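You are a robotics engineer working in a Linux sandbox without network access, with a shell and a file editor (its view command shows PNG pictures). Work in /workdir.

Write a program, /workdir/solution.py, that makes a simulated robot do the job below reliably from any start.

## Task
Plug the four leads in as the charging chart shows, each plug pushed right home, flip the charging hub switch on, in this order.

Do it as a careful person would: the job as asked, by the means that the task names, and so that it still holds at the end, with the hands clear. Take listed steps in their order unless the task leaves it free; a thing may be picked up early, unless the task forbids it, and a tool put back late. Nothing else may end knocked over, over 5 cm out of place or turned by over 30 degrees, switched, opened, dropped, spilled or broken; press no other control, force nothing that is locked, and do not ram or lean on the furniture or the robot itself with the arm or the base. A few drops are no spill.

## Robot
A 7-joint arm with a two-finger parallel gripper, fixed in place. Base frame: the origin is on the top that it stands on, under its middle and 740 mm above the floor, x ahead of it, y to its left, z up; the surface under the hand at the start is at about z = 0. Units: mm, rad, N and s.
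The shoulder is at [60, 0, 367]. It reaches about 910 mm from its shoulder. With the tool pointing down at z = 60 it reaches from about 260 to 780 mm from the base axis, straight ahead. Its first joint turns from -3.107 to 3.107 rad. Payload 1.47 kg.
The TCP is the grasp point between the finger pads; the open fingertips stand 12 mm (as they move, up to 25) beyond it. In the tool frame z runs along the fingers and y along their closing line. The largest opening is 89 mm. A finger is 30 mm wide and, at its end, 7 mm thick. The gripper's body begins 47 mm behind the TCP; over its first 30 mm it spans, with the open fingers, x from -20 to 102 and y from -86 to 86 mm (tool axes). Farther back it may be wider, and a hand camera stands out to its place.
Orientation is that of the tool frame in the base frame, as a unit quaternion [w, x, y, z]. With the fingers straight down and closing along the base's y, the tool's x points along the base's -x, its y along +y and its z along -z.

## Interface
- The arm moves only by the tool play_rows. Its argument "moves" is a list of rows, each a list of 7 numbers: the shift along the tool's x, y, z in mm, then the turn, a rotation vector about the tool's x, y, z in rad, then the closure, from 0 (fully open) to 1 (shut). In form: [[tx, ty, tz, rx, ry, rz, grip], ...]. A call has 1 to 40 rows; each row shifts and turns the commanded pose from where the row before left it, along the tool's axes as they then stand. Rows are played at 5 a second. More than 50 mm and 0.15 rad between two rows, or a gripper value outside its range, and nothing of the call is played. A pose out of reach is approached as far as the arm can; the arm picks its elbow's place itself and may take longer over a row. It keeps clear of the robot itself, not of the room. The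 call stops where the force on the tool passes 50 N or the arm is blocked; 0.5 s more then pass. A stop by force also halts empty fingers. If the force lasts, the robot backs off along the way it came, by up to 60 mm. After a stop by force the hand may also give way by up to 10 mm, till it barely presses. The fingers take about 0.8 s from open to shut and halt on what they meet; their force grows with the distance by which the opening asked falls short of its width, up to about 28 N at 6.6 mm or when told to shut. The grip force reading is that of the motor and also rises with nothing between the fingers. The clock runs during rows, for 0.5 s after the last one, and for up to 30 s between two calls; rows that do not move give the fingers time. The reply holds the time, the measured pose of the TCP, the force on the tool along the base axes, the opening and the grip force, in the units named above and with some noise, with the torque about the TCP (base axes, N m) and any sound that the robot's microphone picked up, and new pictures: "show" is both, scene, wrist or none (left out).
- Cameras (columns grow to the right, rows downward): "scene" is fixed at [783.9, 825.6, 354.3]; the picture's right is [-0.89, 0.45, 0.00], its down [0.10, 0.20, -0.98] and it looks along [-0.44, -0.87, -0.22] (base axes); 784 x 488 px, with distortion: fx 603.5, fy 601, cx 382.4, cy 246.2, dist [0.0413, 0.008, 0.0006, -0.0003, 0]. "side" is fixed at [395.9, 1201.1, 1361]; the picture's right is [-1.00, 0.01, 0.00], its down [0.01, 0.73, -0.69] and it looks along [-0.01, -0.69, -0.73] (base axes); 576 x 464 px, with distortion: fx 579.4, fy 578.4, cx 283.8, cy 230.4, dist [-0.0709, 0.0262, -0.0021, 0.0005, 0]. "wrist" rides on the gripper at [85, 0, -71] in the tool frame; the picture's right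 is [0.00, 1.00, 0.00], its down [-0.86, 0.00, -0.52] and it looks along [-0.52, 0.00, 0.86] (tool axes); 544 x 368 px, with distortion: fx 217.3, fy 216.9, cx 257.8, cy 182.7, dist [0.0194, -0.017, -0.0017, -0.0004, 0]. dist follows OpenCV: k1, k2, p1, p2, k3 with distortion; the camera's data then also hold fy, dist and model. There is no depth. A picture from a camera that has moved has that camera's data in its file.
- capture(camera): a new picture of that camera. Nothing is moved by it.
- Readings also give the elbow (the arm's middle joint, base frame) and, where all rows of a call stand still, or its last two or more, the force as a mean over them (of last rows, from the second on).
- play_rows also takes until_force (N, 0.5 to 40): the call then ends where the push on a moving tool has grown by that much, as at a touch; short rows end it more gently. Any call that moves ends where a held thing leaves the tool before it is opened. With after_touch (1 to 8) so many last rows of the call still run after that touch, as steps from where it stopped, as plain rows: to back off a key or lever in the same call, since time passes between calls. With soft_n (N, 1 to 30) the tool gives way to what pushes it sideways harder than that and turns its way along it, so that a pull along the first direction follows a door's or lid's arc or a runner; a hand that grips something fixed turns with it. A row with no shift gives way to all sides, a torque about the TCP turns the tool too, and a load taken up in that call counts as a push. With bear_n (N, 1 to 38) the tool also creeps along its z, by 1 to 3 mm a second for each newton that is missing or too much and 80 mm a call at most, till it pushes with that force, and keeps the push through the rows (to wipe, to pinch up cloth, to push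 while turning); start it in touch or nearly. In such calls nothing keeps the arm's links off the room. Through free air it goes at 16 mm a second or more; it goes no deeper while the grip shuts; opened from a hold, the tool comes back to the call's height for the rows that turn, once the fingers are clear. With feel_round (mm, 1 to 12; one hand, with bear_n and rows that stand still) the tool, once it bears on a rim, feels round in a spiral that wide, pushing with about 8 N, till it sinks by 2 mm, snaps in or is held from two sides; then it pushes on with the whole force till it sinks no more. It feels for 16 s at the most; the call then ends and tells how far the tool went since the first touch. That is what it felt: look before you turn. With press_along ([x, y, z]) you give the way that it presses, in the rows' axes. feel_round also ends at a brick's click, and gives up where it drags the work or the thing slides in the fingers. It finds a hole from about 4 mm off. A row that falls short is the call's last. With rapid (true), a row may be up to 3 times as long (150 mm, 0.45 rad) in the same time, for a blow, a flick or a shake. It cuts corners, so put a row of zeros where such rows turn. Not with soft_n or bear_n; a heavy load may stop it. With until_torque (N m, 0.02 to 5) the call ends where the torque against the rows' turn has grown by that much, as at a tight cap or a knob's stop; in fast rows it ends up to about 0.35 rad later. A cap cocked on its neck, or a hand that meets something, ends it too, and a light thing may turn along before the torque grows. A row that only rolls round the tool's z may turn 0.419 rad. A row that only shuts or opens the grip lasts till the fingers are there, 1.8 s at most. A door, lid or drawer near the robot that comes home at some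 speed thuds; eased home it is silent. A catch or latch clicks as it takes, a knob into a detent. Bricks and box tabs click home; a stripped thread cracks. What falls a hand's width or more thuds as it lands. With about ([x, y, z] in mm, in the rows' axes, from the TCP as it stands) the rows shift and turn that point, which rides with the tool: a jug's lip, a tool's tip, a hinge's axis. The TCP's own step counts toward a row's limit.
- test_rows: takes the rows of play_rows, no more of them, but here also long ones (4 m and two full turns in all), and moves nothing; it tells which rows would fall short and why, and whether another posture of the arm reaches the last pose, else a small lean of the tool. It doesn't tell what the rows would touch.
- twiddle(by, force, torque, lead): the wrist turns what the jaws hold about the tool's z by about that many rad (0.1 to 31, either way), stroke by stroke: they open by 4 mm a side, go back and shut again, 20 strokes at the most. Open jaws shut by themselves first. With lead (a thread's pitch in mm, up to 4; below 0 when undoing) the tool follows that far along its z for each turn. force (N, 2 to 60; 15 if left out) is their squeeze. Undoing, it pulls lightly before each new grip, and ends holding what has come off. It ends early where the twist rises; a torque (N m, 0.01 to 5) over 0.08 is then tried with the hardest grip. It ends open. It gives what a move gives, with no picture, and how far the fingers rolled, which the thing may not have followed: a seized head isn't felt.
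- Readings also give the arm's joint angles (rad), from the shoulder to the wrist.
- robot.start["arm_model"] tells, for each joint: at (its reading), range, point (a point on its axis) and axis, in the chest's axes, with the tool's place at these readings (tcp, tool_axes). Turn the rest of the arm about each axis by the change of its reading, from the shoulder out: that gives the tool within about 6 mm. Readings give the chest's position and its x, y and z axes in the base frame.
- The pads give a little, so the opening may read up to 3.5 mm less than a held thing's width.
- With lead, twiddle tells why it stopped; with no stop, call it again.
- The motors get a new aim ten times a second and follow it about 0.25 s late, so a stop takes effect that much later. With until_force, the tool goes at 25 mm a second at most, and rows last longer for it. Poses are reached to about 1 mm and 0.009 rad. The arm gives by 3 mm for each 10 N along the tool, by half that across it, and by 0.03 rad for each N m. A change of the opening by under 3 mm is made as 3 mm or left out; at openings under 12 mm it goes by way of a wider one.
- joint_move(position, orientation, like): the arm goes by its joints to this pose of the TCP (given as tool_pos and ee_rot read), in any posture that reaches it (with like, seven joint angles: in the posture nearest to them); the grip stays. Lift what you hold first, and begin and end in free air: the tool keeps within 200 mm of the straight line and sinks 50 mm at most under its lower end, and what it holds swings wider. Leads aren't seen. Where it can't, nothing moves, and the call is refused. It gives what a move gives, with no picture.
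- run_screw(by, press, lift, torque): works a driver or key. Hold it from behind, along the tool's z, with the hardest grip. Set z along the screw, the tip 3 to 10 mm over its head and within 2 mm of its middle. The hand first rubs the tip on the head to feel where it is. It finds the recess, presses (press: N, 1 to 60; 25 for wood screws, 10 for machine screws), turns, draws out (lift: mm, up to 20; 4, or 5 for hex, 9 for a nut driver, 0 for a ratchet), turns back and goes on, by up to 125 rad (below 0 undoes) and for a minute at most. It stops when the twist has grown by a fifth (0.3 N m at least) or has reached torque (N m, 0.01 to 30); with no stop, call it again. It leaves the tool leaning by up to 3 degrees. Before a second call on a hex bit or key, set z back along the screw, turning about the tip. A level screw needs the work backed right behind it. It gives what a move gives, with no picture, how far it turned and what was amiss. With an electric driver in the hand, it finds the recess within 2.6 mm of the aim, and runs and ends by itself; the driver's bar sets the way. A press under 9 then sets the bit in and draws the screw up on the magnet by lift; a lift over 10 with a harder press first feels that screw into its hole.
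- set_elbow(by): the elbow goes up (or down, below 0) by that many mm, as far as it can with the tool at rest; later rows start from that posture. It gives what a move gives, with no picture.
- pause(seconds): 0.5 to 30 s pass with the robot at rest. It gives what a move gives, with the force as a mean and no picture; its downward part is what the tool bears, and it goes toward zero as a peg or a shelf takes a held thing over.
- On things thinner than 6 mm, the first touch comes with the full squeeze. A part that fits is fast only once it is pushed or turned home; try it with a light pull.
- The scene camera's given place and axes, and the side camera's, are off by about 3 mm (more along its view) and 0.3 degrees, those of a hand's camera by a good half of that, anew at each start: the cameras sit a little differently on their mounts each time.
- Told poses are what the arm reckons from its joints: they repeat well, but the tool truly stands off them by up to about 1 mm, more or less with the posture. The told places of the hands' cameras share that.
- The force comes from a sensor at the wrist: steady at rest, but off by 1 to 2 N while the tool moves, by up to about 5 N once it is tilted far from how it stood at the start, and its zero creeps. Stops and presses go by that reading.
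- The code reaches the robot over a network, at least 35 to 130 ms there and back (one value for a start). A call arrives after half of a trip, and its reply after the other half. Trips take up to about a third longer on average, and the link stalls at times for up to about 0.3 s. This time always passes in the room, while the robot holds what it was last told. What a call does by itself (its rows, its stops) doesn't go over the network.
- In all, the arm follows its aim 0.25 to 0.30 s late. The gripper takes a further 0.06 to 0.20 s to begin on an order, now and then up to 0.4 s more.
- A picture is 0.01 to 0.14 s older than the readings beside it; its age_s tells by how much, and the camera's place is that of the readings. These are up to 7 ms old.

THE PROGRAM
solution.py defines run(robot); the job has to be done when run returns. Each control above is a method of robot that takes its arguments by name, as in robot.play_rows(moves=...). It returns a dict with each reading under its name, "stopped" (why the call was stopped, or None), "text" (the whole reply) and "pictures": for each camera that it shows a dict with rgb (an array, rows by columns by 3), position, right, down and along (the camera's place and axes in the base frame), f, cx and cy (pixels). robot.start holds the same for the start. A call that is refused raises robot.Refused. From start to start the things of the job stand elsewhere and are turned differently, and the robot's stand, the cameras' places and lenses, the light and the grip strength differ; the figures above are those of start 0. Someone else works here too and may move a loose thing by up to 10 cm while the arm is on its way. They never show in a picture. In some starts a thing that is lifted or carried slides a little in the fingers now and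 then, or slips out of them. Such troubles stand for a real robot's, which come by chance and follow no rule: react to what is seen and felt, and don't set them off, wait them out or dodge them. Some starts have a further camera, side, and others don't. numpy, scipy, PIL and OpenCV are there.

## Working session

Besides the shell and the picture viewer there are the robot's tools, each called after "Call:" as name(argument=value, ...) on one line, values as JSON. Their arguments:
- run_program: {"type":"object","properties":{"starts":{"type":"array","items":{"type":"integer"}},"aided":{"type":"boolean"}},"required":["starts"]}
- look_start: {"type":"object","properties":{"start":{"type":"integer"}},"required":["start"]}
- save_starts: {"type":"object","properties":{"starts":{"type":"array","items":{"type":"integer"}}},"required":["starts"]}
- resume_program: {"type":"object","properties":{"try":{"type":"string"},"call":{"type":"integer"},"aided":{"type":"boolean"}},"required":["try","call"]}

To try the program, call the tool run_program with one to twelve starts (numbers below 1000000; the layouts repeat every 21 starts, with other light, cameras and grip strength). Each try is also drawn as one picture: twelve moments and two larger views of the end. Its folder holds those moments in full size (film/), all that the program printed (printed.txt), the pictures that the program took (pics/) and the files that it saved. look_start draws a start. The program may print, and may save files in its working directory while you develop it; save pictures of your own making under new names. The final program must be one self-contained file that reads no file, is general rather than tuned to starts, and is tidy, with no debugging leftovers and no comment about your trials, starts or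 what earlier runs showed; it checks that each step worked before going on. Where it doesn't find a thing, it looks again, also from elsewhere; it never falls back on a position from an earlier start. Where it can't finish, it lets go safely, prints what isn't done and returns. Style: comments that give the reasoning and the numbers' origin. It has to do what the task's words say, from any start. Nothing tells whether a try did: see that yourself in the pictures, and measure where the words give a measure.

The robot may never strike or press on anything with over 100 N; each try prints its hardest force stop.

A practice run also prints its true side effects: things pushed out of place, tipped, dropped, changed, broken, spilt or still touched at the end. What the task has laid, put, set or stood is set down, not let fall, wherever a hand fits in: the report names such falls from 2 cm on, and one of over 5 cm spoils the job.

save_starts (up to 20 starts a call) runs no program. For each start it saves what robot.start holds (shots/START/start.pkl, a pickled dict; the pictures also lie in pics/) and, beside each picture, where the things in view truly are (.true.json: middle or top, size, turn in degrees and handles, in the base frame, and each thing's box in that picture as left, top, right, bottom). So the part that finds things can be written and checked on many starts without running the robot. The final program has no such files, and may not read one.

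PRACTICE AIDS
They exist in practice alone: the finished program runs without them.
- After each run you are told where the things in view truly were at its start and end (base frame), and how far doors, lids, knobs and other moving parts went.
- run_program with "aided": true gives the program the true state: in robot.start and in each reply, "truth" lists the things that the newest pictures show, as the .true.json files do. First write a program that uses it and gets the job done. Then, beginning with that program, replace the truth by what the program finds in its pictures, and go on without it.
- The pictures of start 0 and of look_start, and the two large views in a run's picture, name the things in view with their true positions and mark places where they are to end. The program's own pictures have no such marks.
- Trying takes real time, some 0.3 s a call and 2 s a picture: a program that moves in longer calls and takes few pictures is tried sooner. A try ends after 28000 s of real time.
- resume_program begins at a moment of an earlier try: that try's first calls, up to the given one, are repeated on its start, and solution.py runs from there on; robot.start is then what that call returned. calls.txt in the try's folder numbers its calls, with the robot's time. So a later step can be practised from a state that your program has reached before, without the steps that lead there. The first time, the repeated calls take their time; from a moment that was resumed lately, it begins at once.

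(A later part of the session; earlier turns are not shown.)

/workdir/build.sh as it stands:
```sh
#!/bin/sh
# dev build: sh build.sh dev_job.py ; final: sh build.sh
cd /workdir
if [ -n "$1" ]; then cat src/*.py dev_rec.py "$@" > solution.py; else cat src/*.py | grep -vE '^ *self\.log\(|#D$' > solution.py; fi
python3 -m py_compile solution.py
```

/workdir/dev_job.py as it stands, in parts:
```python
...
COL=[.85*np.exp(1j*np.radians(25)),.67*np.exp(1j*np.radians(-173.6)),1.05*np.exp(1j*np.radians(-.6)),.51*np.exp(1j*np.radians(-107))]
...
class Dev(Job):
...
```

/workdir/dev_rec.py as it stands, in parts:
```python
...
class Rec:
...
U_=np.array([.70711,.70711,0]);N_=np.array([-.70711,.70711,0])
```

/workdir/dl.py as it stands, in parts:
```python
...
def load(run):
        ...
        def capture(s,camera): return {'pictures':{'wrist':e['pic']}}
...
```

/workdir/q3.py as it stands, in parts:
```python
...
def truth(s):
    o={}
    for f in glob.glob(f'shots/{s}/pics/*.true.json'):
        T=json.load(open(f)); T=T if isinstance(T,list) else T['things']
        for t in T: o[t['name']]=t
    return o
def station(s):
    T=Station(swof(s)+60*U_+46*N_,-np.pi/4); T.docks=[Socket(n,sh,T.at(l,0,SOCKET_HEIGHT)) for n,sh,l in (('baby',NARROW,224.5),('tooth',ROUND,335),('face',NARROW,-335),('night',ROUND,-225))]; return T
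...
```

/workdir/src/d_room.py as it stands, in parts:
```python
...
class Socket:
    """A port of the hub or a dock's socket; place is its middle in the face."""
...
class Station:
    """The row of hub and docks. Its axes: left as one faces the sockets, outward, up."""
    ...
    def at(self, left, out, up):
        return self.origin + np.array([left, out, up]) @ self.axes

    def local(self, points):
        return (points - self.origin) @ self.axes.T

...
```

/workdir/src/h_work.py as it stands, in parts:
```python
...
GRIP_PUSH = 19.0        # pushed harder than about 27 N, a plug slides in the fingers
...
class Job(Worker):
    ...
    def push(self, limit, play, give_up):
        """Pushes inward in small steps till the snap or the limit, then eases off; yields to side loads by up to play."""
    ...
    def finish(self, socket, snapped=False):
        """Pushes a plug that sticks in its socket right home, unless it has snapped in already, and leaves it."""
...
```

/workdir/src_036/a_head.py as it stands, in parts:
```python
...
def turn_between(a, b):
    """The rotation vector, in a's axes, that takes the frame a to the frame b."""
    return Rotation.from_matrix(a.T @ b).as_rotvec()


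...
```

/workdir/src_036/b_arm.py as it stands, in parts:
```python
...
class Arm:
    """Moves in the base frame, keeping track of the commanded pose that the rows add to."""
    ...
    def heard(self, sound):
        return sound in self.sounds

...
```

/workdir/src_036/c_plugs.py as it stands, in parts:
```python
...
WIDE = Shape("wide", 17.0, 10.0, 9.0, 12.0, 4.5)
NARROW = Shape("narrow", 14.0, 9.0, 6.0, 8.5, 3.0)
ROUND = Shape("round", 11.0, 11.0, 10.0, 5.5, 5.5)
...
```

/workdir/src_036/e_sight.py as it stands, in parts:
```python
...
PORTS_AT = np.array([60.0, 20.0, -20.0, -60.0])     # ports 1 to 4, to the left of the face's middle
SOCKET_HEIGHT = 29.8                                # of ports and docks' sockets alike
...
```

```bash
cd /workdir; for s in 117 138 159 131; do echo == $s; awk '/route/{c++} c>=2' runs/037_start$s/dev.txt | cut -c1-330; done
```

```text
== 117
  40   46.3 route 72.57 0.0 10 [0.0 0.0 0.0]
  42   52.6 pic 11 lifted
  42   52.6 true [0.07 0.33 0.48] 0 
  42   52.6 slide [0.0 -2.0] 17.1
  42   52.6 seen [-0.5 -0.0 0.25]
  43   53.5 try 0 0 34.61
  44   55.4   push 32.6 [1.77 -0.77 -1.1] [0.1 -0.5] 
  45   56.2   push 32.8 [-0.36 2.62 0.0] [0.09 -0.6] 
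  46   57.0   push 32.5 [0.5 5.2 -1.2] [0.02 -0.3] 
  47   57.7   push 30.9 [0.2 6.3 0.4] [0.52 -0.6] 
  48   58.5   push 30.6 [0.3 8.1 0.4] [0.6 -0.5] 
  49   59.3   push 29.6 [-0.2 9.7 1.0] [0.67 -0.5] 
  50   60.0   push 29.4 [-0.7 12.2 1.3] [0.6 -0.4] 
  51   60.8   push 27.8 [0.1 13.3 -0.5] [0.68 0.0] 
  52   61.6   push 25.4 [-0.6 13.4 1.4] [0.82 -0.2] 
  53   62.4   push 23.8 [1.3 14.9 -0.7] [0.76 -0.3] heard: snap
  54   63.4 finish port2 True
  57   66.9 travel 0 1
  59   68.5 pic 12 survey
  59   68.5 next tooth {'port1': 1485, 'baby': 1515, 'tooth': -175, 'port3': 1417, 'face': 1447, 'port4': 1537, 'night': 1521}
  59   68.5 travel 0 1
  61   71.5 pic 13 top
  61   71.5 top <teal round [77. 36.] yaw -87 mis 0.04 | err [ 0.5 -0.6 -0.3] tilt 90 z [0.0, 11.0]>
  64   73.0 pic 14 side
  64   73.0 stereo <teal round [77. 36.] yaw -87 mis 0.04 roll 0 dip 0 up -0.2 | err [ 0.5 -0.6 -0.8] tilt 90 z [0.0, 11.0]>
  64   73.0 litter [0.0 0.0]
  64   73.0 travel 0 1
  66   75.0 pic 15 hover
  66   75.0 hover <teal round [77. 36.] yaw -87 mis 0.04 | err [ 0.6 -0.4 -0.3] tilt 90 z [0.0, 11.0]>
  73   75.0 route 41.51 0.45 10 [0.0 0.0 0.0]
  77   81.8 touch [-0.23 0.14 -0.83] [-0.4 -0.3 0.6] STOP 11: the force on the tool
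  79   84.1 gap 10.6 0.0
  81   86.7 pic 16 lifted
  81   86.7 true [-0.02 0.45 -0.27] 0 
  81   86.7 slide [1.0 -3.0] 10.6
  88   86.7 route 41.42 0.45 10 [0.0 0.0 0.0]
  90   99.0 pic 17 lifted
  90   99.0 true [-0.37 0.62 -0.59] 0 
  90   99.0 slide [0.0 -4.0] 10.6
  90   99.0 seen [-1.0 -0.0 -0.75]
  92  100.7 try 0 0 35.02
  93  102.7   push 32.5 [0.42 0.85 0.2] [0.24 0.1] 
  94  103.5   push 32.4 [-2.06 3.03 1.3] [0.38 0.2] 
  95  104.4   push 31.9 [2.32 3.9 -0.2] [0.1 0.3] 
  96  105.2   push 31.3 [-1.4 6.2 1.6] [0.31 0.3] 
  97  106.0   push 30.8 [-3.3 8.1 2.8] [0.53 0.1] 
  98  106.8   push 30.2 [0.2 9.3 1.2] [0.17 0.1] 
  99  107.5   push 29.7 [-1.4 11.7 2.2] [0.18 0.2] 
 100  108.3   push 29.3 [-1.2 13.4 2.5] [0.04 0.4] 
 101  109.1   push 28.8 [-2.1 15.6 2.2] [0.04 0.5] 
 102  109.8   push 28.4 [0.5 16.8 1.5] [-0.03 0.7] 
 103  110.6   push 28.0 [0.2 18.4 1.1] [-0.1 0.8] 
 104  111.4   push 27.3 [-1.5 20.6 1.6] [0.18 0.8] 
 105  112.6 caught
 106  113.9   push 28.2 [-0.42 -1.42 -0.3] [0.28 -0.1] 
 107  114.7   push 28.1 [0.28 0.43 -1.0] [0.07 0.0] 
 108  115.5   push 28.1 [-2.84 3.1 1.3] [0.21 0.0] 
 109  116.3   push 28.0 [-1.5 5.0 0.4] [0.07 0.2] 
 110  117.0   push 27.8 [-0.6 7.4 0.5] [-0.07 0.3] 
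 111  117.8   push 27.8 [-2.8 9.8 1.6] [-0.14 0.4] 
 112  118.6   push 27.5 [0.2 11.3 1.3] [-0.35 0.4] 
 113  119.3   push 27.4 [-0.9 13.4 1.7] [-0.21 0.4] 
 114  120.1   push 27.3 [-2.0 15.3 1.6] [-0.14 0.3] 
 115  120.9   push 27.1 [-2.1 18.0 2.0] [-0.21 0.3] 
 116  121.7   push 26.7 [-0.5 19.9 1.0] [-0.63 0.4] 
 117  122.4   push 20.9 [1.4 16.0 0.8] [-1.18 1.2] heard: snap
 118  123.6 finish tooth True
 121  127.3 travel 0 1
 123  129.1 pic 18 check
 123  129.1 check tooth -1.02 -0.03 0.03 0.77
 123  129.1 END 0 0 [0.2 14.9 0.2]
== 138
  41   51.9 route 72.69 0.0 10 [0.0 0.0 0.0]
  43   58.2 pic 11 lifted
  43   58.2 true [0.18 0.31 -0.39] 0 
  43   58.2 slide [-1.0 -3.0] 17.2
  43   58.2 seen [-0.25 0.0 -1.0]
  44   59.2 try 0 0 34.0
  45   60.8   push 33.3 [-0.21 -0.35 -0.4] [-0.27 -0.3] 
  46   61.6   push 31.8 [0.56 1.7 -1.6] [0.37 -0.1] 
  47   62.5   push 30.7 [-1.21 3.74 0.4] [0.52 0.0] 
  48   63.3   push 29.4 [0.7 5.4 -0.1] [0.52 0.2] 
  49   64.2   push 28.8 [-0.7 7.4 0.6] [0.59 0.2] 
  50   65.0   push 27.9 [-0.5 9.3 0.7] [0.66 0.4] 
  51   65.8   push 25.0 [0.2 8.0 0.1] [0.53 0.4] heard: snap
  52   66.7 finish port2 True
  55   70.1 travel 0 1
  57   71.8 pic 12 survey
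  57   71.8 next tooth {'port1': 1489, 'baby': 1517, 'tooth': -175, 'port3': 1419, 'face': 1448, 'port4': 1538, 'night': 1520}
  57   71.8 travel 0 1
  59   74.8 pic 13 top
  59   74.8 top <teal round [77. 36.] yaw -86 mis 0.03 | err [ 0.4 -0.1 -0.4] tilt 90 z [0.0, 11.0]>
  62   76.6 pic 14 side
  62   76.6 stereo <teal round [77. 36.] yaw -86 mis 0.03 roll 0 dip 0 up -1.3 | err [ 0.6 -0.1 -1.8] tilt 90 z [0.0, 11.0]>
  62   76.6 litter [0.0 0.0]
  62   76.6 travel 0 1
  64   78.7 pic 15 hover
  64   78.7 hover <teal round [77. 37.] yaw -86 mis 0.03 | err [ 0.  -0.3 -0.4] tilt 90 z [0.0, 11.0]>
  71   78.7 route 41.07 0.45 10 [0.0 0.0 0.0]
  75   86.0 touch [-0.06 0.07 -0.43] [0.1 0.1 0.3] STOP 11: the force on the tool
  77   88.4 gap 10.8 0.0
  79   91.0 pic 16 lifted
  79   91.0 true [-0.7 -0.34 0.33] 0 
  79   91.0 slide [0.0 -3.0] 10.8
  86   91.0 route 40.97 0.45 10 [0.0 0.0 0.0]
  88  103.5 pic 17 lifted
  88  103.5 true [-0.07 -0.16 -0.15] 0 
  88  103.5 slide [0.0 -2.0] 10.8
  88  103.5 seen [-0.25 0.0 -1.0]
  89  104.5 try 0 0 34.95
  90  106.6   push 32.9 [0.71 0.28 -1.4] [-0.12 0.0] 
  91  107.4   push 33.1 [-2.55 2.82 0.2] [0.02 -0.2] 
  92  108.2   push 32.9 [-1.8 5.1 -0.2] [-0.19 0.0] 
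  93  109.1   push 32.0 [-2.4 6.9 1.1] [-0.19 0.0] 
  94  109.9   push 31.6 [-1.5 8.6 0.4] [-0.33 0.1] 
  95  110.7   push 31.5 [-0.6 10.2 0.3] [-0.33 0.0] 
  96  111.5   push 30.5 [-0.7 11.7 0.8] [-0.33 0.2] 
  97  112.4   push 30.0 [-0.8 13.4 1.1] [-0.33 0.2] 
  98  113.2   push 29.6 [-2.9 15.7 2.4] [-0.33 0.1] 
  99  114.0   push 29.3 [-0.3 16.8 0.9] [-0.61 0.2] 
 100  114.9   push 29.1 [-1.8 18.9 1.8] [-0.61 0.2] 
 101  115.7   push 28.2 [0.5 19.7 1.1] [-0.89 0.0] 
 102  116.9 caught
 103  118.3   push 29.0 [1.84 -0.14 -0.3] [0.0 0.0] 
 104  119.2   push 28.9 [0.07 1.49 0.4] [0.07 0.1] 
 105  120.0   push 28.8 [-0.2 4.1 0.9] [0.0 0.2] 
 106  120.8   push 28.8 [-2.8 6.3 2.2] [0.07 0.3] 
 107  121.6   push 28.6 [-3.0 8.9 2.7] [0.07 0.3] 
 108  122.7   push 28.5 [1.0 9.5 0.7] [-0.21 0.3] 
 109  123.5   push 28.4 [-1.0 11.9 1.9] [-0.14 0.4] 
 110  124.4   push 28.2 [-0.9 14.4 2.4] [-0.21 0.4] 
 111  125.2   push 28.1 [-2.2 16.6 2.2] [-0.14 0.4] 
 112  126.0   push 27.6 [-1.5 18.7 2.2] [-0.07 0.1] 
 113  127.0   push 26.8 [-0.6 19.9 1.4] [-0.49 0.2] 
 114  127.9   push 17.9 [-0.7 15.3 -1.0] [-1.88 3.0] 
 123  130.7 behind 0.45 0.06
 127  138.8   push 49.3 [0.56 0.99 0.2] [0.59 -0.1] 
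 128  139.6   push 49.2 [-2.13 3.25 1.1] [0.66 -0.1] 
 129  140.6   push 49.2 [-0.7 4.4 0.2] [0.52 -0.2] 
 130  141.5   push 49.1 [-0.4 7.9 0.7] [0.45 -0.2] 
 131  142.3   push 49.1 [-0.2 9.2 0.8] [0.45 -0.1] 
 132  143.2   push 48.9 [0.3 11.5 1.2] [0.38 -0.1] 
 133  144.0   push 48.9 [-1.6 13.7 2.3] [0.59 -0.3] 
 134  144.8   push 48.8 [-0.7 15.9 1.8] [0.52 -0.3] 
 135  145.7   push 48.7 [1.2 17.9 0.6] [0.45 -0.5] 
 136  146.5   push 48.6 [-1.3 20.5 1.5] [0.52 -0.5] 
 137  147.4   push 48.5 [-1.3 22.9 2.1] [0.52 -0.5] 
 138  148.3   push 48.4 [0.2 23.9 0.9] [0.45 -0.5] 
 139  149.1   push 48.2 [0.4 26.1 1.3] [0.52 -0.7] 
 140  149.9   push 47.9 [-2.4 28.6 2.5] [0.45 -0.9] 
 141  150.8   push 47.8 [-1.9 31.1 2.2] [0.38 -0.9] 
 142  151.7   push 45.3 [-1.6 30.6 1.9] [-0.39 0.1] heard: snap
 144  154.1 finish tooth True
 147  159.2 travel 0 1
 149  161.0 pic 18 check
 149  161.0 check tooth 0.56 0.4 0.02 1.45
 149  161.0 END 1 0 [-0.7 15.9 -0.8]
== 159
  41   53.6 route 72.99 0.0 10 [0.0 0.0 0.0]
  43   60.0 pic 11 lifted
  43   60.0 true [-0.22 0.98 -0.08] 0 
  43   60.0 slide [-1.0 -3.0] 17.2
  43   60.0 seen [0.0 0.0 -1.75]
  44   61.0 try 0 0 33.7
  45   63.1   push 32.3 [0.78 0.64 -0.5] [-0.12 0.1] 
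  46   64.0   push 32.3 [-0.86 3.25 0.7] [-0.12 0.1] 
  47   64.8   push 31.9 [-0.4 6.0 1.0] [-0.19 0.3] 
  48   65.7   push 31.6 [-0.2 7.4 0.9] [-0.47 0.2] 
  49   66.5   push 30.6 [-0.1 9.1 -0.7] [-0.61 0.3] 
  50   67.4   push 30.2 [-0.9 11.6 1.4] [-0.54 0.3] 
  51   68.3   push 29.2 [0.7 12.3 -1.2] [-0.32 0.5] 
  52   69.2   push 29.2 [-1.7 15.8 2.2] [-0.32 0.4] 
  53   70.0   push 24.9 [0.1 13.9 -0.5] [-0.24 0.3] heard: snap
  54   71.1 finish port2 True
  57   74.9 travel 0 1
  59   76.6 pic 12 survey
  59   76.6 next tooth {'port1': 1489, 'baby': 1520, 'tooth': -174, 'port3': 1420, 'face': 1449, 'port4': 1539, 'night': 1522}
  59   76.6 travel 0 1
  61   79.6 pic 13 top
  61   79.6 top <teal round [77. 37.] yaw -86 mis 0.02 | err [ 1.  -0.1 -0.4] tilt 90 z [0.0, 11.0]>
  64   81.3 pic 14 side
  64   81.3 stereo <teal round [76. 37.] yaw -86 mis 0.03 roll 0 dip 0 up -2.1 | err [ 1.2 -0.2 -2.6] tilt 90 z [0.0, 11.0]>
  64   81.3 litter [0.0 0.0]
  64   81.3 travel 0 1
  66   83.4 pic 15 hover
  66   83.4 hover <teal round [76. 38.] yaw -87 mis 0.03 | err [ 0.6 -0.9 -0.4] tilt 90 z [0.0, 11.0]>
  73   83.4 route 41.51 0.45 10 [0.0 0.0 0.0]
  77   90.7 touch [0.37 -0.64 -0.53] [-0.1 -0.1 0.5] STOP 11: the force on the tool
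  79   93.3 gap 10.8 0.0
  81   95.9 pic 16 lifted
  81   95.9 true [-1.02 0.21 -0.77] 0 
  81   95.9 slide [11.0 -4.0] 10.8
  83   98.0 pic 17 lifted
  83   98.0 true [-1.15 0.35 0.02] 0 
  83   98.0 slide [14.0 -2.0] 10.8
  85  100.0 pic 18 lifted
  85  100.0 true [-1.31 0.54 0.33] 0 
  85  100.0 slide [9.0 -2.0] 10.8
  89  102.4 lay down [-17.6 -17.7 0.0] 0.33 0.0 59.38
  95  112.6 TROUBLE the plug has slipped
  95  112.6 travel 0 1
  97  114.6 pic 19 survey
  97  114.6 next tooth {'port1': 1488, 'baby': 1520, 'tooth': -149, 'port3': 1420, 'face': 1449, 'port4': 1496, 'night': 1526}
  97  114.6 travel 0 1
  99  117.3 pic 20 top
  99  117.3 top <teal round [61. 78.] yaw -71 mis 0.01 | err [ 1.3 -0.2 -0.4] tilt 90 z [0.0, 11.0]>
 102  118.8 pic 21 side
 105  120.5 pic 22 side
 105  120.5 stereo <teal round [61. 78.] yaw -71 mis 0.04 roll 0 dip 0 up -1.9 | err [ 0.8 -0.5 -2.4] tilt 90 z [0.0, 11.0]>
 105  120.5 litter [0.0 0.0]
 105  120.5 travel 0 1
 107  122.5 pic 23 hover
 107  122.5 hover <teal round [61. 79.] yaw -71 mis 0.02 | err [ 0.3 -0.5 -0.4] tilt 90 z [0.0, 11.0]>
 114  122.5 route 25.71 0.45 10 [0.0 0.0 0.0]
 118  129.8 touch [0.19 0.43 -0.6] [-0.3 0.0 0.5] STOP 11: the force on the tool
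 120  132.3 gap 10.8 0.0
 122  134.9 pic 24 lifted
 122  134.9 true [-1.54 0.28 0.14] 0 
 122  134.9 slide [14.0 -4.0] 10.8
 124  137.0 pic 25 lifted
 124  137.0 true [-1.48 0.71 0.04] 0 
 124  137.0 slide [14.0 -4.0] 10.8
 126  139.0 pic 26 lifted
 126  139.0 true [-1.99 0.47 0.34] 0 
 126  139.0 slide [-1.0 -4.0] 10.8
 133  139.0 route 25.99 0.45 10 [0.0 0.0 0.0]
 135  153.2 pic 27 lifted
 135  153.2 true [-1.24 0.3 0.36] 0 
 135  153.2 slide [-2.0 -4.0] 10.8
 135  153.2 seen [0.25 -0.0 -1.5]
 137  155.0 try 0 0 34.34
 138  156.8   push 33.1 [-0.07 -1.34 -0.3] [-0.75 -1.4] 
 139  157.7   push 33.5 [-1.07 1.62 -1.2] [-0.75 -1.2] 
 140  158.5   push 32.0 [-2.63 3.88 -0.1] [-1.03 -1.1] 
 141  159.4   push 30.8 [-2.4 5.1 0.2] [-0.96 -1.2] 
 142  160.2   push 29.9 [-2.5 7.0 0.4] [-1.38 -1.0] 
 143  161.1   push 29.4 [-0.0 8.2 -0.2] [-1.59 -0.8] 
 144  161.9   push 26.0 [-0.1 8.1 0.0] [-1.37 -0.8] heard: snap
 145  162.8 finish tooth True
 148  166.2 travel 0 1
 150  168.1 pic 28 check
 150  168.1 check tooth 3.05 1.49 0.01 -0.24
 150  168.1 END 0 0 [-0.5 18.2 0.2]
== 131
  40   47.2 route 60.85 0.0 10 [0.0 0.0 0.0]
  42   55.0 pic 11 lifted
  42   55.0 true [1.31 -0.21 -0.31] 0 
  42   55.0 slide [1.0 0.0] 17.3
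  42   55.0 seen None
  43   56.0 try 0 0 33.33
  44   57.8   push 32.7 [-0.21 0.07 0.0] [-0.44 -0.4] 
  45   58.6   push 32.6 [-1.12 2.83 -0.9] [-0.51 -0.1] 
  46   59.4   push 32.4 [-1.1 5.1 0.3] [-0.44 -0.1] 
  47   60.3   push 31.8 [-1.0 7.8 -0.1] [-0.87 0.1] 
  48   61.1   push 30.9 [-2.8 9.3 0.6] [-0.3 -0.2] 
  49   61.9   push 29.9 [0.7 11.6 -2.3] [-0.73 -0.1] 
  50   62.7   push 25.8 [-0.1 8.8 -0.7] [-0.74 -0.2] heard: snap
  51   63.8 finish port2 True
  54   67.4 travel 0 1
  56   69.0 pic 12 survey
  56   69.0 next tooth {'port1': 1453, 'baby': 1465, 'tooth': -163, 'port3': 1541, 'face': 1508, 'port4': 1537, 'night': 1520}
  56   69.0 travel 0 1
  58   73.3 pic 13 top
  58   73.3 top <teal round [133.  58.] yaw -46 mis 0.02 | err [ 1.6  0.1 -0.4] tilt 90 z [0.0, 11.0]>
  61   75.1 pic 14 side
  64   77.1 pic 15 side
  64   77.1 stereo <teal round [133.  57.] yaw -46 mis 0.02 roll 0 dip -1 up -1.6 | err [ 1.9  0.3 -1.8] tilt 90 z [0.0, 11.0]>
  64   77.1 litter [0.0 0.0]
  64   77.1 travel 0 2
  67   81.1 pic 16 hover
  67   81.1 hover <teal round [133.  59.] yaw -47 mis 0.02 | err [ 0.1 -0.  -0.4] tilt 90 z [0.0, 11.0]>
  74   81.1 route 1.8 0.45 10 [0.0 0.0 0.0]
  78   88.3 touch [-0.44 0.22 -0.38] [0.4 -0.4 1.0] STOP 11: the force on the tool
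  80   90.8 gap 10.9 0.0
  82   93.4 pic 17 lifted
  82   93.4 true [-1.65 -0.3 -0.13] 0 
  82   93.4 slide [-2.0 -5.0] 10.9
  89   93.4 route 1.71 0.45 10 [0.0 0.0 0.0]
  91  104.0 pic 18 lifted
  91  104.0 true [-1.6 1.08 -0.02] 0 
  91  104.0 slide [-1.0 -3.0] 10.9
  91  104.0 seen [0.25 -0.0 -0.75]
  92  104.9 try 0 0 35.04
  93  107.3   push 29.5 [0.43 0.28 0.3] [-0.39 -0.2] 
  94  108.1   push 29.7 [-1.9 2.2 0.9] [-0.39 -0.5] 
  95  109.0   push 29.2 [-1.2 4.6 0.1] [-0.32 -0.2] 
  96  109.8   push 28.7 [-1.3 5.9 1.5] [-0.53 -0.1] 
  97  110.6   push 28.2 [0.1 7.1 0.3] [-0.74 0.0] 
  98  111.4   push 27.5 [-2.0 9.1 0.9] [-0.6 0.0] 
  99  112.2   push 26.8 [-1.5 10.7 1.2] [-0.68 0.1] 
 100  113.1   push 25.1 [0.2 11.3 0.9] [-0.54 0.3] 
 101  113.9   push 23.7 [-0.3 11.5 1.2] [-0.76 0.5] heard: snap
 102  114.9 finish tooth True
 105  118.7 travel 0 1
 107  120.3 pic 19 check
 107  120.3 check tooth -1.33 -0.61 0.02 0.86
 107  120.3 END 0 0 [-0.4 16.2 1.2]
```

```bash
cd /workdir; cat dev_res.py mkres.py; cat x8.py | head -40; grep -n "class Held" -A50 src/f_hand.py; grep -n "class Socket" -A28 src/*.py; grep -n "HOLD_AT =\|LEAN =\|CARRY =\|SOCKET_HEIGHT =" src/*.py; grep -n "def tool_frame" -A10 src/*.py
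```

```text
RES=dict(model={'at': [1.00863, -0.31538, -0.40928, 2.23455, -0.13334, 1.20026, -2.47837], 'range': [[-3.05433, 3.05433], [-2.02458, 2.05949], [-3.05433, 3.05433], [-0.05236, 3.15905], [-3.05433, 3.05433], [-1.65806, 3.10669], [-3.05433, 3.05433]], 'point': [[60.0, 0.0, 0.0], [60.0, 0.0, 0.0], [11.6, -76.9, 278.6], [53.6, -49.3, 293.5], [333.0, 157.0, 241.3], [333.0, 157.0, 241.3], [392.8, 203.9, 144.3]], 'axis': [[0.0, 0.0, 1.0], [-0.8461, 0.533, 0.0], [-0.1653, -0.2624, 0.9507], [-0.5745, 0.8091, 0.1234], [0.7333, 0.5758, -0.3617], [-0.6178, 0.7864, -0.0006], [0.0007, -0.0002, -1.0]], 'slides': [False, False, False, False, False, False, False], 'tcp': [392.9, 203.9, -5.5], 'tool_axes': [[-1.0, -0.0026, -0.0007], [-0.0026, 1.0, -0.0002], [0.0007, -0.0002, -1.0]]},chest=[0.1, 0.0, 367.2],shift=[-1.3221620563545922, -0.08503392375755525, 0.6949050930990457],white=[160.0, 153.0, 138.0],switch=[522.0, -41.0, 0.0])
def resumed(robot):
    r=Rec(robot); st=dict(robot.start); st.setdefault('arm_model',RES['model']); st.setdefault('chest position',RES['chest']); r.start=st
    j=Dev.__new__(Dev); j.arm=Arm(r); a=j.arm; a.camera_shift=np.array(RES['shift']); j.white=np.array(RES['white'],np.float32); j.colours=COL; j.touches=[0.0]
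    a.opening=a.gap if st['grip_force']<10 else 0.0
    T=j.station=Station(np.array(RES['switch'])+60*U_+46*N_,-np.pi/4)
    T.ports=[Socket(f'port{k+1}',WIDE,T.at(l,0,SOCKET_HEIGHT)) for k,l in enumerate(PORTS_AT)]
    T.docks=[Socket(n,sh,T.at(l,0,SOCKET_HEIGHT)) for n,sh,l in (('baby',NARROW,224.5),('tooth',ROUND,335),('face',NARROW,-335),('night',ROUND,-225))]
    for k,s in enumerate(T.sockets): s.colour=k%4
    j.look_at_row(0,120,390,-.3,'resume')
    for s in T.sockets:
        t=r.truth.get(f'{NAMES[s.colour]} {s.shape.name} plug'); s.filled=s.home=bool(t and np.linalg.norm(tplug(t).place-s.place)<4)
    return j
# mkres.py RUNDIR -> dev_res.py : constants for resuming in the middle of a try
from p8 import *
r=sys.argv[1]; s=int(r.split('start')[1]); d=pickle.load(open(f'shots/{s%21}/start.pkl','rb')); L=load('runs/'+r)
open('dev_res.py','w').write(f'''
RES=dict(model={dict(d['arm_model'])!r},chest={list(d['chest position'])!r},shift={L[0]['extra']['shift'].tolist()},white={table_colour(mkview(L[0])).tolist()},switch={swof(s%21).tolist()})
def resumed(robot):
    r=Rec(robot); st=dict(robot.start); st.setdefault('arm_model',RES['model']); st.setdefault('chest position',RES['chest']); r.start=st
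    j=Dev.__new__(Dev); j.arm=Arm(r); a=j.arm; a.camera_shift=np.array(RES['shift']); j.white=np.array(RES['white'],np.float32); j.colours=COL; j.touches=[0.0]
    a.opening=a.gap if st['grip_force']<10 else 0.0
    T=j.station=Station(np.array(RES['switch'])+60*U_+46*N_,-np.pi/4)
    T.ports=[Socket(f'port{{k+1}}',WIDE,T.at(l,0,SOCKET_HEIGHT)) for k,l in enumerate(PORTS_AT)]
    T.docks=[Socket(n,sh,T.at(l,0,SOCKET_HEIGHT)) for n,sh,l in (('baby',NARROW,224.5),('tooth',ROUND,335),('face',NARROW,-335),('night',ROUND,-225))]
    for k,s in enumerate(T.sockets): s.colour=k%4
    j.look_at_row(0,120,390,-.3,'resume')
    for s in T.sockets:
        t=r.truth.get(f'{{NAMES[s.colour]}} {{s.shape.name}} plug'); s.filled=s.home=bool(t and np.linalg.norm(tplug(t).place-s.place)<4)
    return j
''')
def resumed(robot):
    r=Rec(robot); a=Arm(r); a.grip(89); 
    if a.place[2]<250: a.shift((250-a.place[2])*UP)
    r.start=dict(robot.start); r.start.update({k:v for k,v in r.last.items() if k in('tool_pos','ee_rot','force','finger_gap','joint angles','stopped','text')}); r.start['pictures']=r.capture(camera='wrist')['pictures']
    j=Dev(r); j.learn_station(); st=j.station
    for s,n in zip(st.sockets,'port1 port2 port3 port4 baby tooth face night'.split()): s.name=n
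    j.arm.grip(27); return j,j.arm,{s.name:s for s in st.sockets}
TODO=[10,75,75,55,85]
def run(robot):
    try:
        j,a,S=resumed(robot); st=j.station; S['port1'].filled=S['port1'].home=True; so=S['baby']; todo=list(TODO)
        for k in range(12):
            try:
                f=j.survey(lambda f: so in f); j.log('next',so.name); plug,over=f[so]; plug,view=j.examine(so,plug)
                g,spot=j.take_anyhow(so,plug,[(Spot(plug.at(-b),plug.yaw,0,view),0.3*abs(b-HOLD_AT)) for b in (HOLD_AT,12,4)]); so.tried=[]
                if a.gap>11 or not todo: j.let_go(26); break
                h=Held(plug.resting(j.table,0),a.place,a.axes); h.axes=a.axes.T@frame(plug.yaw); j.lift(g,plug,view)
                phi=np.radians(todo.pop(0)); base=S['port1'].place-45*st.inward
                for az,dy in sorted(itertools.product((-1.2,-.9,-.5,0,.5,.9,1.2),(0,-.5,.5,-1,1) if phi>1 else (0,)),key=lambda o:abs(wrap(st.yaw+np.pi+o[0]+o[1]-plug.yaw))+2*abs(o[1])):
                    yaw=st.yaw+np.pi+az+dy; way=heading(yaw-dy)*np.cos(phi)+UP*np.sin(phi)
                    def at(p): return h.tool_pose(p+40*heading(yaw),frame(yaw))
                    poses=[at(base+250*way+20*UP),at(base+440*way)]; back=[at(base+300*way),at(base+270*heading(yaw-dy)+25*UP)]
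                    if j.clearance(along_path((a.aim,a.aim_axes),poses+back))>5 and a.reaches(poses+back): break
                else: j.log('no way',a.why[:150]); j.lower_and_let_go(); continue
                a.move(poses[:1],until_force=4.5); a.move(poses[1:],until_force=3); j.log('CAGE',np.degrees(phi),az,a.force,np.linalg.norm(h.front(a)-base),a.sounds); j.look('c0')
                a.move(back,until_force=4.5); j.lower_and_let_go()
            except Trouble as t:
                j.log('TROUBLE',t)
                if j.holding(): j.lower_and_let_go()
    except Exception:
        import traceback; print(traceback.format_exc()[-600:])
40:class Held:
41-    """A plug's pose in the tool frame."""
42-
43-    def __init__(self, plug, place, axes):
44-        self.colour, self.shape = plug.colour, plug.shape
45-        self.place = axes.T @ (plug.place - place) * [1, 0, 1]      # the pads centre it and square it up
46-        way = unit(axes.T @ plug.axes[:, 0] * [1, 0, 1])
47-        side = np.array([0.0, -np.sign(way[0]), 0.0])
48-        self.axes = np.c_[way, side, np.cross(way, side)]
49-
50-    def tool_pose(self, place, axes):
51-        """Where the tool has to be for the plug to have this pose."""
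52-        tool_axes = axes @ self.axes.T
53-        return place - tool_axes @ self.place, tool_axes
54-
55-    def front(self, arm):
56-        return arm.place + arm.axes @ self.place
57-
58-    def plug(self, arm):
59-        way = arm.axes @ self.axes[:, 0]
60-        return Plug(self.colour, self.shape, self.front(arm) - BODY / 2 * way, yaw_of(way))
61-
62-    def slide(self, view):
63-        """By how many pixels the body's front and rear show up or down the picture from where they should."""
64-        place, axes = view.tool
65-        parts = [view.pixel((part @ self.axes.T + self.place) @ axes.T + place) for part in self.shape.parts[:2]]
66-        shown, shifts, moved = view.layers[self.colour] > 0.4, np.arange(-14, 15), []
67-        half = int(0.7 * self.shape.width)
68-        for end in (parts[0][:, 1].max(), parts[0][:, 1].min()):
69-            columns, rows = np.meshgrid(round(parts[0][:, 0].mean()) + np.arange(-half, half + 1),
70-                                        round(end) + np.arange(-7, 8))
71-            pixels = np.c_[columns.ravel(), rows.ravel()]
72-            model = (np.max([inside(part, pixels) for part in parts], 0) > 0).reshape(rows.shape)
73-            wrong = [np.abs(shown[rows + k, columns].mean(1) - model.mean(1)).mean() + 0.004 * abs(k) for k in shifts]
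74-            moved.append(shifts[np.argmin(wrong)] if min(wrong) < 0.3 else shifts[-1])
75-        return np.array(moved)
76-
77-    def points(self):
78-        return np.concatenate(self.shape.parts) @ self.axes.T + self.place
src/d_room.py:5:class Socket:
src/d_room.py-6-    """A port of the hub or a dock's socket; place is its middle in the face."""
src/d_room.py-7-
src/d_room.py-8-    def __init__(self, name, shape, place):
src/d_room.py-9-        self.name, self.shape, self.place = name, shape, place
src/d_room.py-10-        self.label = self.seen_from = None      # a dock's name as a picture, and the camera's place for it
src/d_room.py-11-        self.colour = None      # the lead that the chart assigns to it
src/d_room.py-12-        self.filled = self.home = False         # a plug sticks in it; that plug is right home
src/d_room.py-13-        self.askew = False      # a tug on its cable has turned that plug in the socket
src/d_room.py-14-        self.way = []           # poses of the tool that lead from where that plug was lifted to where it sits
src/d_room.py-15-        self.failures = 0       # vain attempts at its plug
src/d_room.py-16-        self.balks = 0          # those since the plug was last laid down
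src/d_room.py-17-        self.pushes = 0         # pushes that it got from behind
src/d_room.py-18-        self.jams = 0           # times that it jammed on the way in
src/d_room.py-19-        self.squarings = 0      # times that it was squared up in the socket
src/d_room.py-20-        self.tumbles = 0        # times that it was found on edge or cornerwise
src/d_room.py-21-        self.drawn = 0          # times that it was drawn from under another lead
src/d_room.py-22-        self.tried = []         # where it was taken to be laid out
src/d_room.py-23-
src/d_room.py-24-    @property
src/d_room.py-25-    def is_near(self):
src/d_room.py-26-        """Whether the arm gets here with its wrist flipped over, which then reaches 640."""
src/d_room.py-27-        return np.linalg.norm(self.place[:2]) < 620
src/d_room.py-28-
src/d_room.py-29-
src/d_room.py-30-class Station:
src/d_room.py-31-    """The row of hub and docks. Its axes: left as one faces the sockets, outward, up."""
src/d_room.py-32-
src/d_room.py-33-    def __init__(self, origin, yaw):
src/e_sight.py:42:SOCKET_HEIGHT = 29.8                                # of ports and docks' sockets alike
src/f_hand.py:5:LEAN = 0.15         # keeps the hand's body off the devices that stand on the docks
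src/f_hand.py:6:LEAST_LEAN = 0.11   # still does so by 3, and leaves the camera more room beside the robot's foot
src/f_hand.py:7:HOLD_AT = 21.0      # the fingers' middle behind the body's front, which leaves 6 between them and the face
src/f_hand.py:8:CARRY = 55.0        # a carried plug rides this high: over the plugs that are in already
src/a_head.py:59:def tool_frame(yaw, lean=0.0, roll=0.0):
src/a_head.py-60-    """Fingers down and the camera looking along yaw; lean puts the fingertips ahead of the wrist."""
src/a_head.py-61-    return frame(yaw, roll) @ turn([0, -lean, 0]) @ np.diag([-1.0, 1.0, -1.0])
src/a_head.py-62-
src/a_head.py-63-
src/a_head.py-64-def box_points(x, y, z, spacing=14.0):
src/a_head.py-65-    """Points spread over the faces of the box that spans the three ranges."""
src/a_head.py-66-    axes = [np.linspace(a, b, int(np.ceil(abs(b - a) / spacing)) + 1) for a, b in (x, y, z)]
src/a_head.py-67-    grid = np.stack(np.meshgrid(*axes, indexing="ij"), -1)
src/a_head.py-68-    shell = np.ones(grid.shape[:3], bool)
src/a_head.py-69-    shell[1:-1, 1:-1, 1:-1] = False
```

```bash
cd /workdir; python3 - <<'E'
import pickle
d=pickle.load(open('shots/12/start.pkl','rb'))
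print(d['arm_model'], d['chest position'])
E
cat > x13.py <<'E'
# resume 036_start117 at call 97: plug held before the tooth dock
RES=pickle.loads(%r)
def resumed(robot):
    r=Rec(robot); st=dict(robot.start); st.setdefault('arm_model',RES['model']); st.setdefault('chest position',RES['chest']); r.start=st
    j=Dev.__new__(Dev); j.arm=Arm(r); a=j.arm; j.white=np.array([160,153,138],np.float32); j.colours=COL; j.touches=[0.0]
    a.opening=0.0
    T=j.station=Station(np.array([522,100.5,0])+60*U_+46*N_,-np.pi/4)
    T.ports=[Socket(f'port{k+1}',WIDE,T.at(l,0,SOCKET_HEIGHT)) for k,l in enumerate(PORTS_AT)]
    T.docks=[Socket(n,sh,T.at(l,0,SOCKET_HEIGHT)) for n,sh,l in (('baby',NARROW,224.5),('tooth',ROUND,335),('face',NARROW,-335),('night',ROUND,-225))]
    for k,s in enumerate(T.sockets): s.colour=k%%4
    return j
def tell(j,w):
    r=j.arm.robot; r.capture(camera='wrist'); t=r.truth['teal round plug']; T=j.station; a=j.arm
    j.log('TRUE',w,T.local(np.array(t['centre'],float))-T.local(T.docks[1].place),t['yaw'],t['tilt'],t['foot_top_z'],'tcp',T.local(a.place)-T.local(T.docks[1].place),'twist',np.degrees(T.axes@a.axes@turn_between(a.aim_axes,a.axes)),'gap',a.gap)
_log=Dev.log
def log(s,*w):
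    _log(s,*w)
    if w[0]=='  push':
        s.k=getattr(s,'k',0)+1
        if s.k%%3==0: tell(s,'')
Dev.log=log
def run(robot):
    try:
        j=resumed(robot); a=j.arm; so=j.station.docks[1]; tell(j,'start'); j.log(a.joints, j.station.axes@a.axes[:,2])
        for lim in (GRIP_PUSH,GRIP_PUSH+3):
            j.push(lim,3.0,lambda p: j.station.local(a.place)[1]<21); tell(j,'pushed')
            if a.heard('snap'): return
        for k in range(2):
            j.finish(so); tell(j,'finished')
            if so.home: break
    except Exception:
        import traceback; print(traceback.format_exc()[-600:])
E
python3 - <<'E'
import pickle
d=pickle.load(open('/workdir/shots/12/start.pkl','rb'))
s=open('/workdir/x13.py').read()%pickle.dumps(dict(model=dict(d['arm_model']),chest=list(d['chest position'])))
open('/workdir/x13.py','w').write(s)
E
sh build.sh dev_job.py x13.py
```

```text
{'at': [1.11509, -0.45204, 0.08674, 2.29685, 0.03944, 1.29678, -1.95878], 'range': [[-3.05433, 3.05433], [-2.02458, 2.05949], [-3.05433, 3.05433], [-0.05236, 3.15905], [-3.05433, 3.05433], [-1.65806, 3.10669], [-3.05433, 3.05433]], 'point': [[60.0, 0.0, 0.0], [60.0, 0.0, 0.0], [3.7, -114.9, 263.6], [20.3, -70.7, 286.4], [150.2, 255.0, 267.9], [150.2, 255.0, 267.9], [178.9, 325.3, 170.8]], 'axis': [[0.0, 0.0, 1.0], [-0.898, 0.44, 0.0], [-0.1922, -0.3923, 0.8995], [-0.9289, 0.3684, -0.0379], [0.3643, 0.8907, -0.2718], [-0.9256, 0.3786, 0.0001], [-0.0006, -0.0011, -1.0]], 'slides': [False, False, False, False, False, False, False], 'tcp': [178.8, 325.1, 21.0], 'tool_axes': [[-1.0, 0.0004, 0.0006], [0.0004, 1.0, -0.0011], [-0.0006, -0.0011, -1.0]]} [0.1, 0.1, 366.9]
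```

Call:
resume_program(try="036_start117", call=97, aided=true)

```text
start 117: the program ran to its end; ended at 104 s after 1 calls; force stops 0; side effects: teal lead b is still touched; picture: runs/038_start117/film.png
truly, at the start (base frame, mm): teal lead middle [585.0, 421.0, 2.0]; teal wide plug middle [505.0, 318.0, 5.0], turned 152.0 degrees; teal round plug middle [543.0, 297.0, 6.0], turned 152.0 degrees; orange lead middle [277.0, 222.0, 2.0]; orange wide plug middle [348.0, 331.0, 5.0], turned -43.0 degrees; orange narrow plug middle [380.0, 300.0, 5.0], turned -43.0 degrees; purple lead middle [512.0, 516.0, 2.0]; purple wide plug middle [426.0, 418.0, 5.0], turned 148.0 degrees; purple round plug middle [463.0, 395.0, 6.0], turned 148.0 degrees; red lead middle [299.0, 115.0, 2.0]; red wide plug middle [385.0, 213.0, 5.0], turned -51.0 degrees; red narrow plug middle [412.0, 179.0, 5.0], turned -51.0 degrees; charging hub switch middle [522.0, 100.0, 56.0], turned to -0.0 degrees (shut 0.0, open 20.0)
truly, at the end (base frame, mm): teal lead middle [569.0, 383.0, 15.0]; teal wide plug middle [535.0, 201.0, 30.0], turned -136.0 degrees; teal round plug middle [744.0, 435.0, 30.0], turned -135.0 degrees; orange lead middle [277.0, 222.0, 2.0]; orange wide plug middle [348.0, 331.0, 5.0], turned -43.0 degrees; orange narrow plug middle [380.0, 300.0, 5.0], turned -43.0 degrees; purple lead middle [521.0, 519.0, 2.0]; purple wide plug middle [426.0, 419.0, 5.0], turned 149.0 degrees; purple round plug middle [523.0, 384.0, 6.0], turned 167.0 degrees; red lead middle [299.0, 115.0, 2.0]; red wide plug middle [385.0, 213.0, 5.0], turned -51.0 degrees; red narrow plug middle [412.0, 179.0, 5.0], turned -51.0 degrees; charging hub switch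 middle [522.0, 100.0, 56.0], turned to -0.0 degrees (shut 0.0, open 20.0); cable tie box middle [1097.0, 374.0, 20.0], turned -130.0 degrees; charging chart middle [679.0, 17.0, 133.0], turned -136.0 degrees
truly, parts that move: charging hub switch turns from 0 (shut) to 20 (open) degrees: -0 at the start, -0 to -0 on the way, -0 at the end
Traceback (most recent call last):
  File "solution.py", line 2002, in run
    j=resumed(robot); a=j.arm; so=j.station.docks[1]; tell(j,'start'); j.log(a.joints, j.station.axes@a.axes[:,2])
                                                                       ~~~~~^^^^^^^^^^^^^^^^^^^^^^^^^^^^^^^^^^^^^^
  File "solution.py", line 1996, in log
    if w[0]=='  push':
       ^^^^^^^^^^^^^^
ValueError: The truth value of an array with more than one element is ambiguous. Use a.any() or a.all()
```

```bash
cd /workdir; sed -i "s/if w\[0\]=='  push':/if str(w[0])=='  push':/" x13.py; sh build.sh dev_job.py x13.py
```

```text
(no output)
```

Call:
resume_program(try="036_start117", call=97, aided=true)

```text
start 117: the program ran to its end; ended at 202 s after 128 calls; force stops 0; side effects: none; picture: runs/039_start117/film.png
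truly, at the start (base frame, mm): teal lead middle [585.0, 421.0, 2.0]; teal wide plug middle [505.0, 318.0, 5.0], turned 152.0 degrees; teal round plug middle [543.0, 297.0, 6.0], turned 152.0 degrees; orange lead middle [277.0, 222.0, 2.0]; orange wide plug middle [348.0, 331.0, 5.0], turned -43.0 degrees; orange narrow plug middle [380.0, 300.0, 5.0], turned -43.0 degrees; purple lead middle [512.0, 516.0, 2.0]; purple wide plug middle [426.0, 418.0, 5.0], turned 148.0 degrees; purple round plug middle [463.0, 395.0, 6.0], turned 148.0 degrees; red lead middle [299.0, 115.0, 2.0]; red wide plug middle [385.0, 213.0, 5.0], turned -51.0 degrees; red narrow plug middle [412.0, 179.0, 5.0], turned -51.0 degrees; charging hub switch middle [522.0, 100.0, 56.0], turned to -0.0 degrees (shut 0.0, open 20.0)
truly, at the end (base frame, mm): teal lead middle [579.0, 381.0, 14.0]; teal wide plug middle [535.0, 201.0, 30.0], turned -136.0 degrees; teal round plug middle [755.0, 427.0, 28.0], turned -135.0 degrees; orange lead middle [277.0, 222.0, 2.0]; orange wide plug middle [348.0, 331.0, 5.0], turned -43.0 degrees; orange narrow plug middle [380.0, 300.0, 5.0], turned -43.0 degrees; purple lead middle [523.0, 519.0, 2.0]; purple wide plug middle [426.0, 419.0, 5.0], turned 149.0 degrees; purple round plug middle [535.0, 382.0, 6.0], turned 170.0 degrees; red lead middle [299.0, 115.0, 2.0]; red wide plug middle [385.0, 213.0, 5.0], turned -51.0 degrees; red narrow plug middle [412.0, 179.0, 5.0], turned -51.0 degrees; charging hub switch middle [522.0, 100.0, 56.0], turned to -0.0 degrees (shut 0.0, open 20.0); cable tie box middle [1097.0, 374.0, 20.0], turned -130.0 degrees; charging chart middle [679.0, 17.0, 133.0], turned -136.0 degrees
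truly, parts that move: charging hub switch turns from 0 (shut) to 20 (open) degrees: -0 at the start, -0 to -0 on the way, -0 at the end
```

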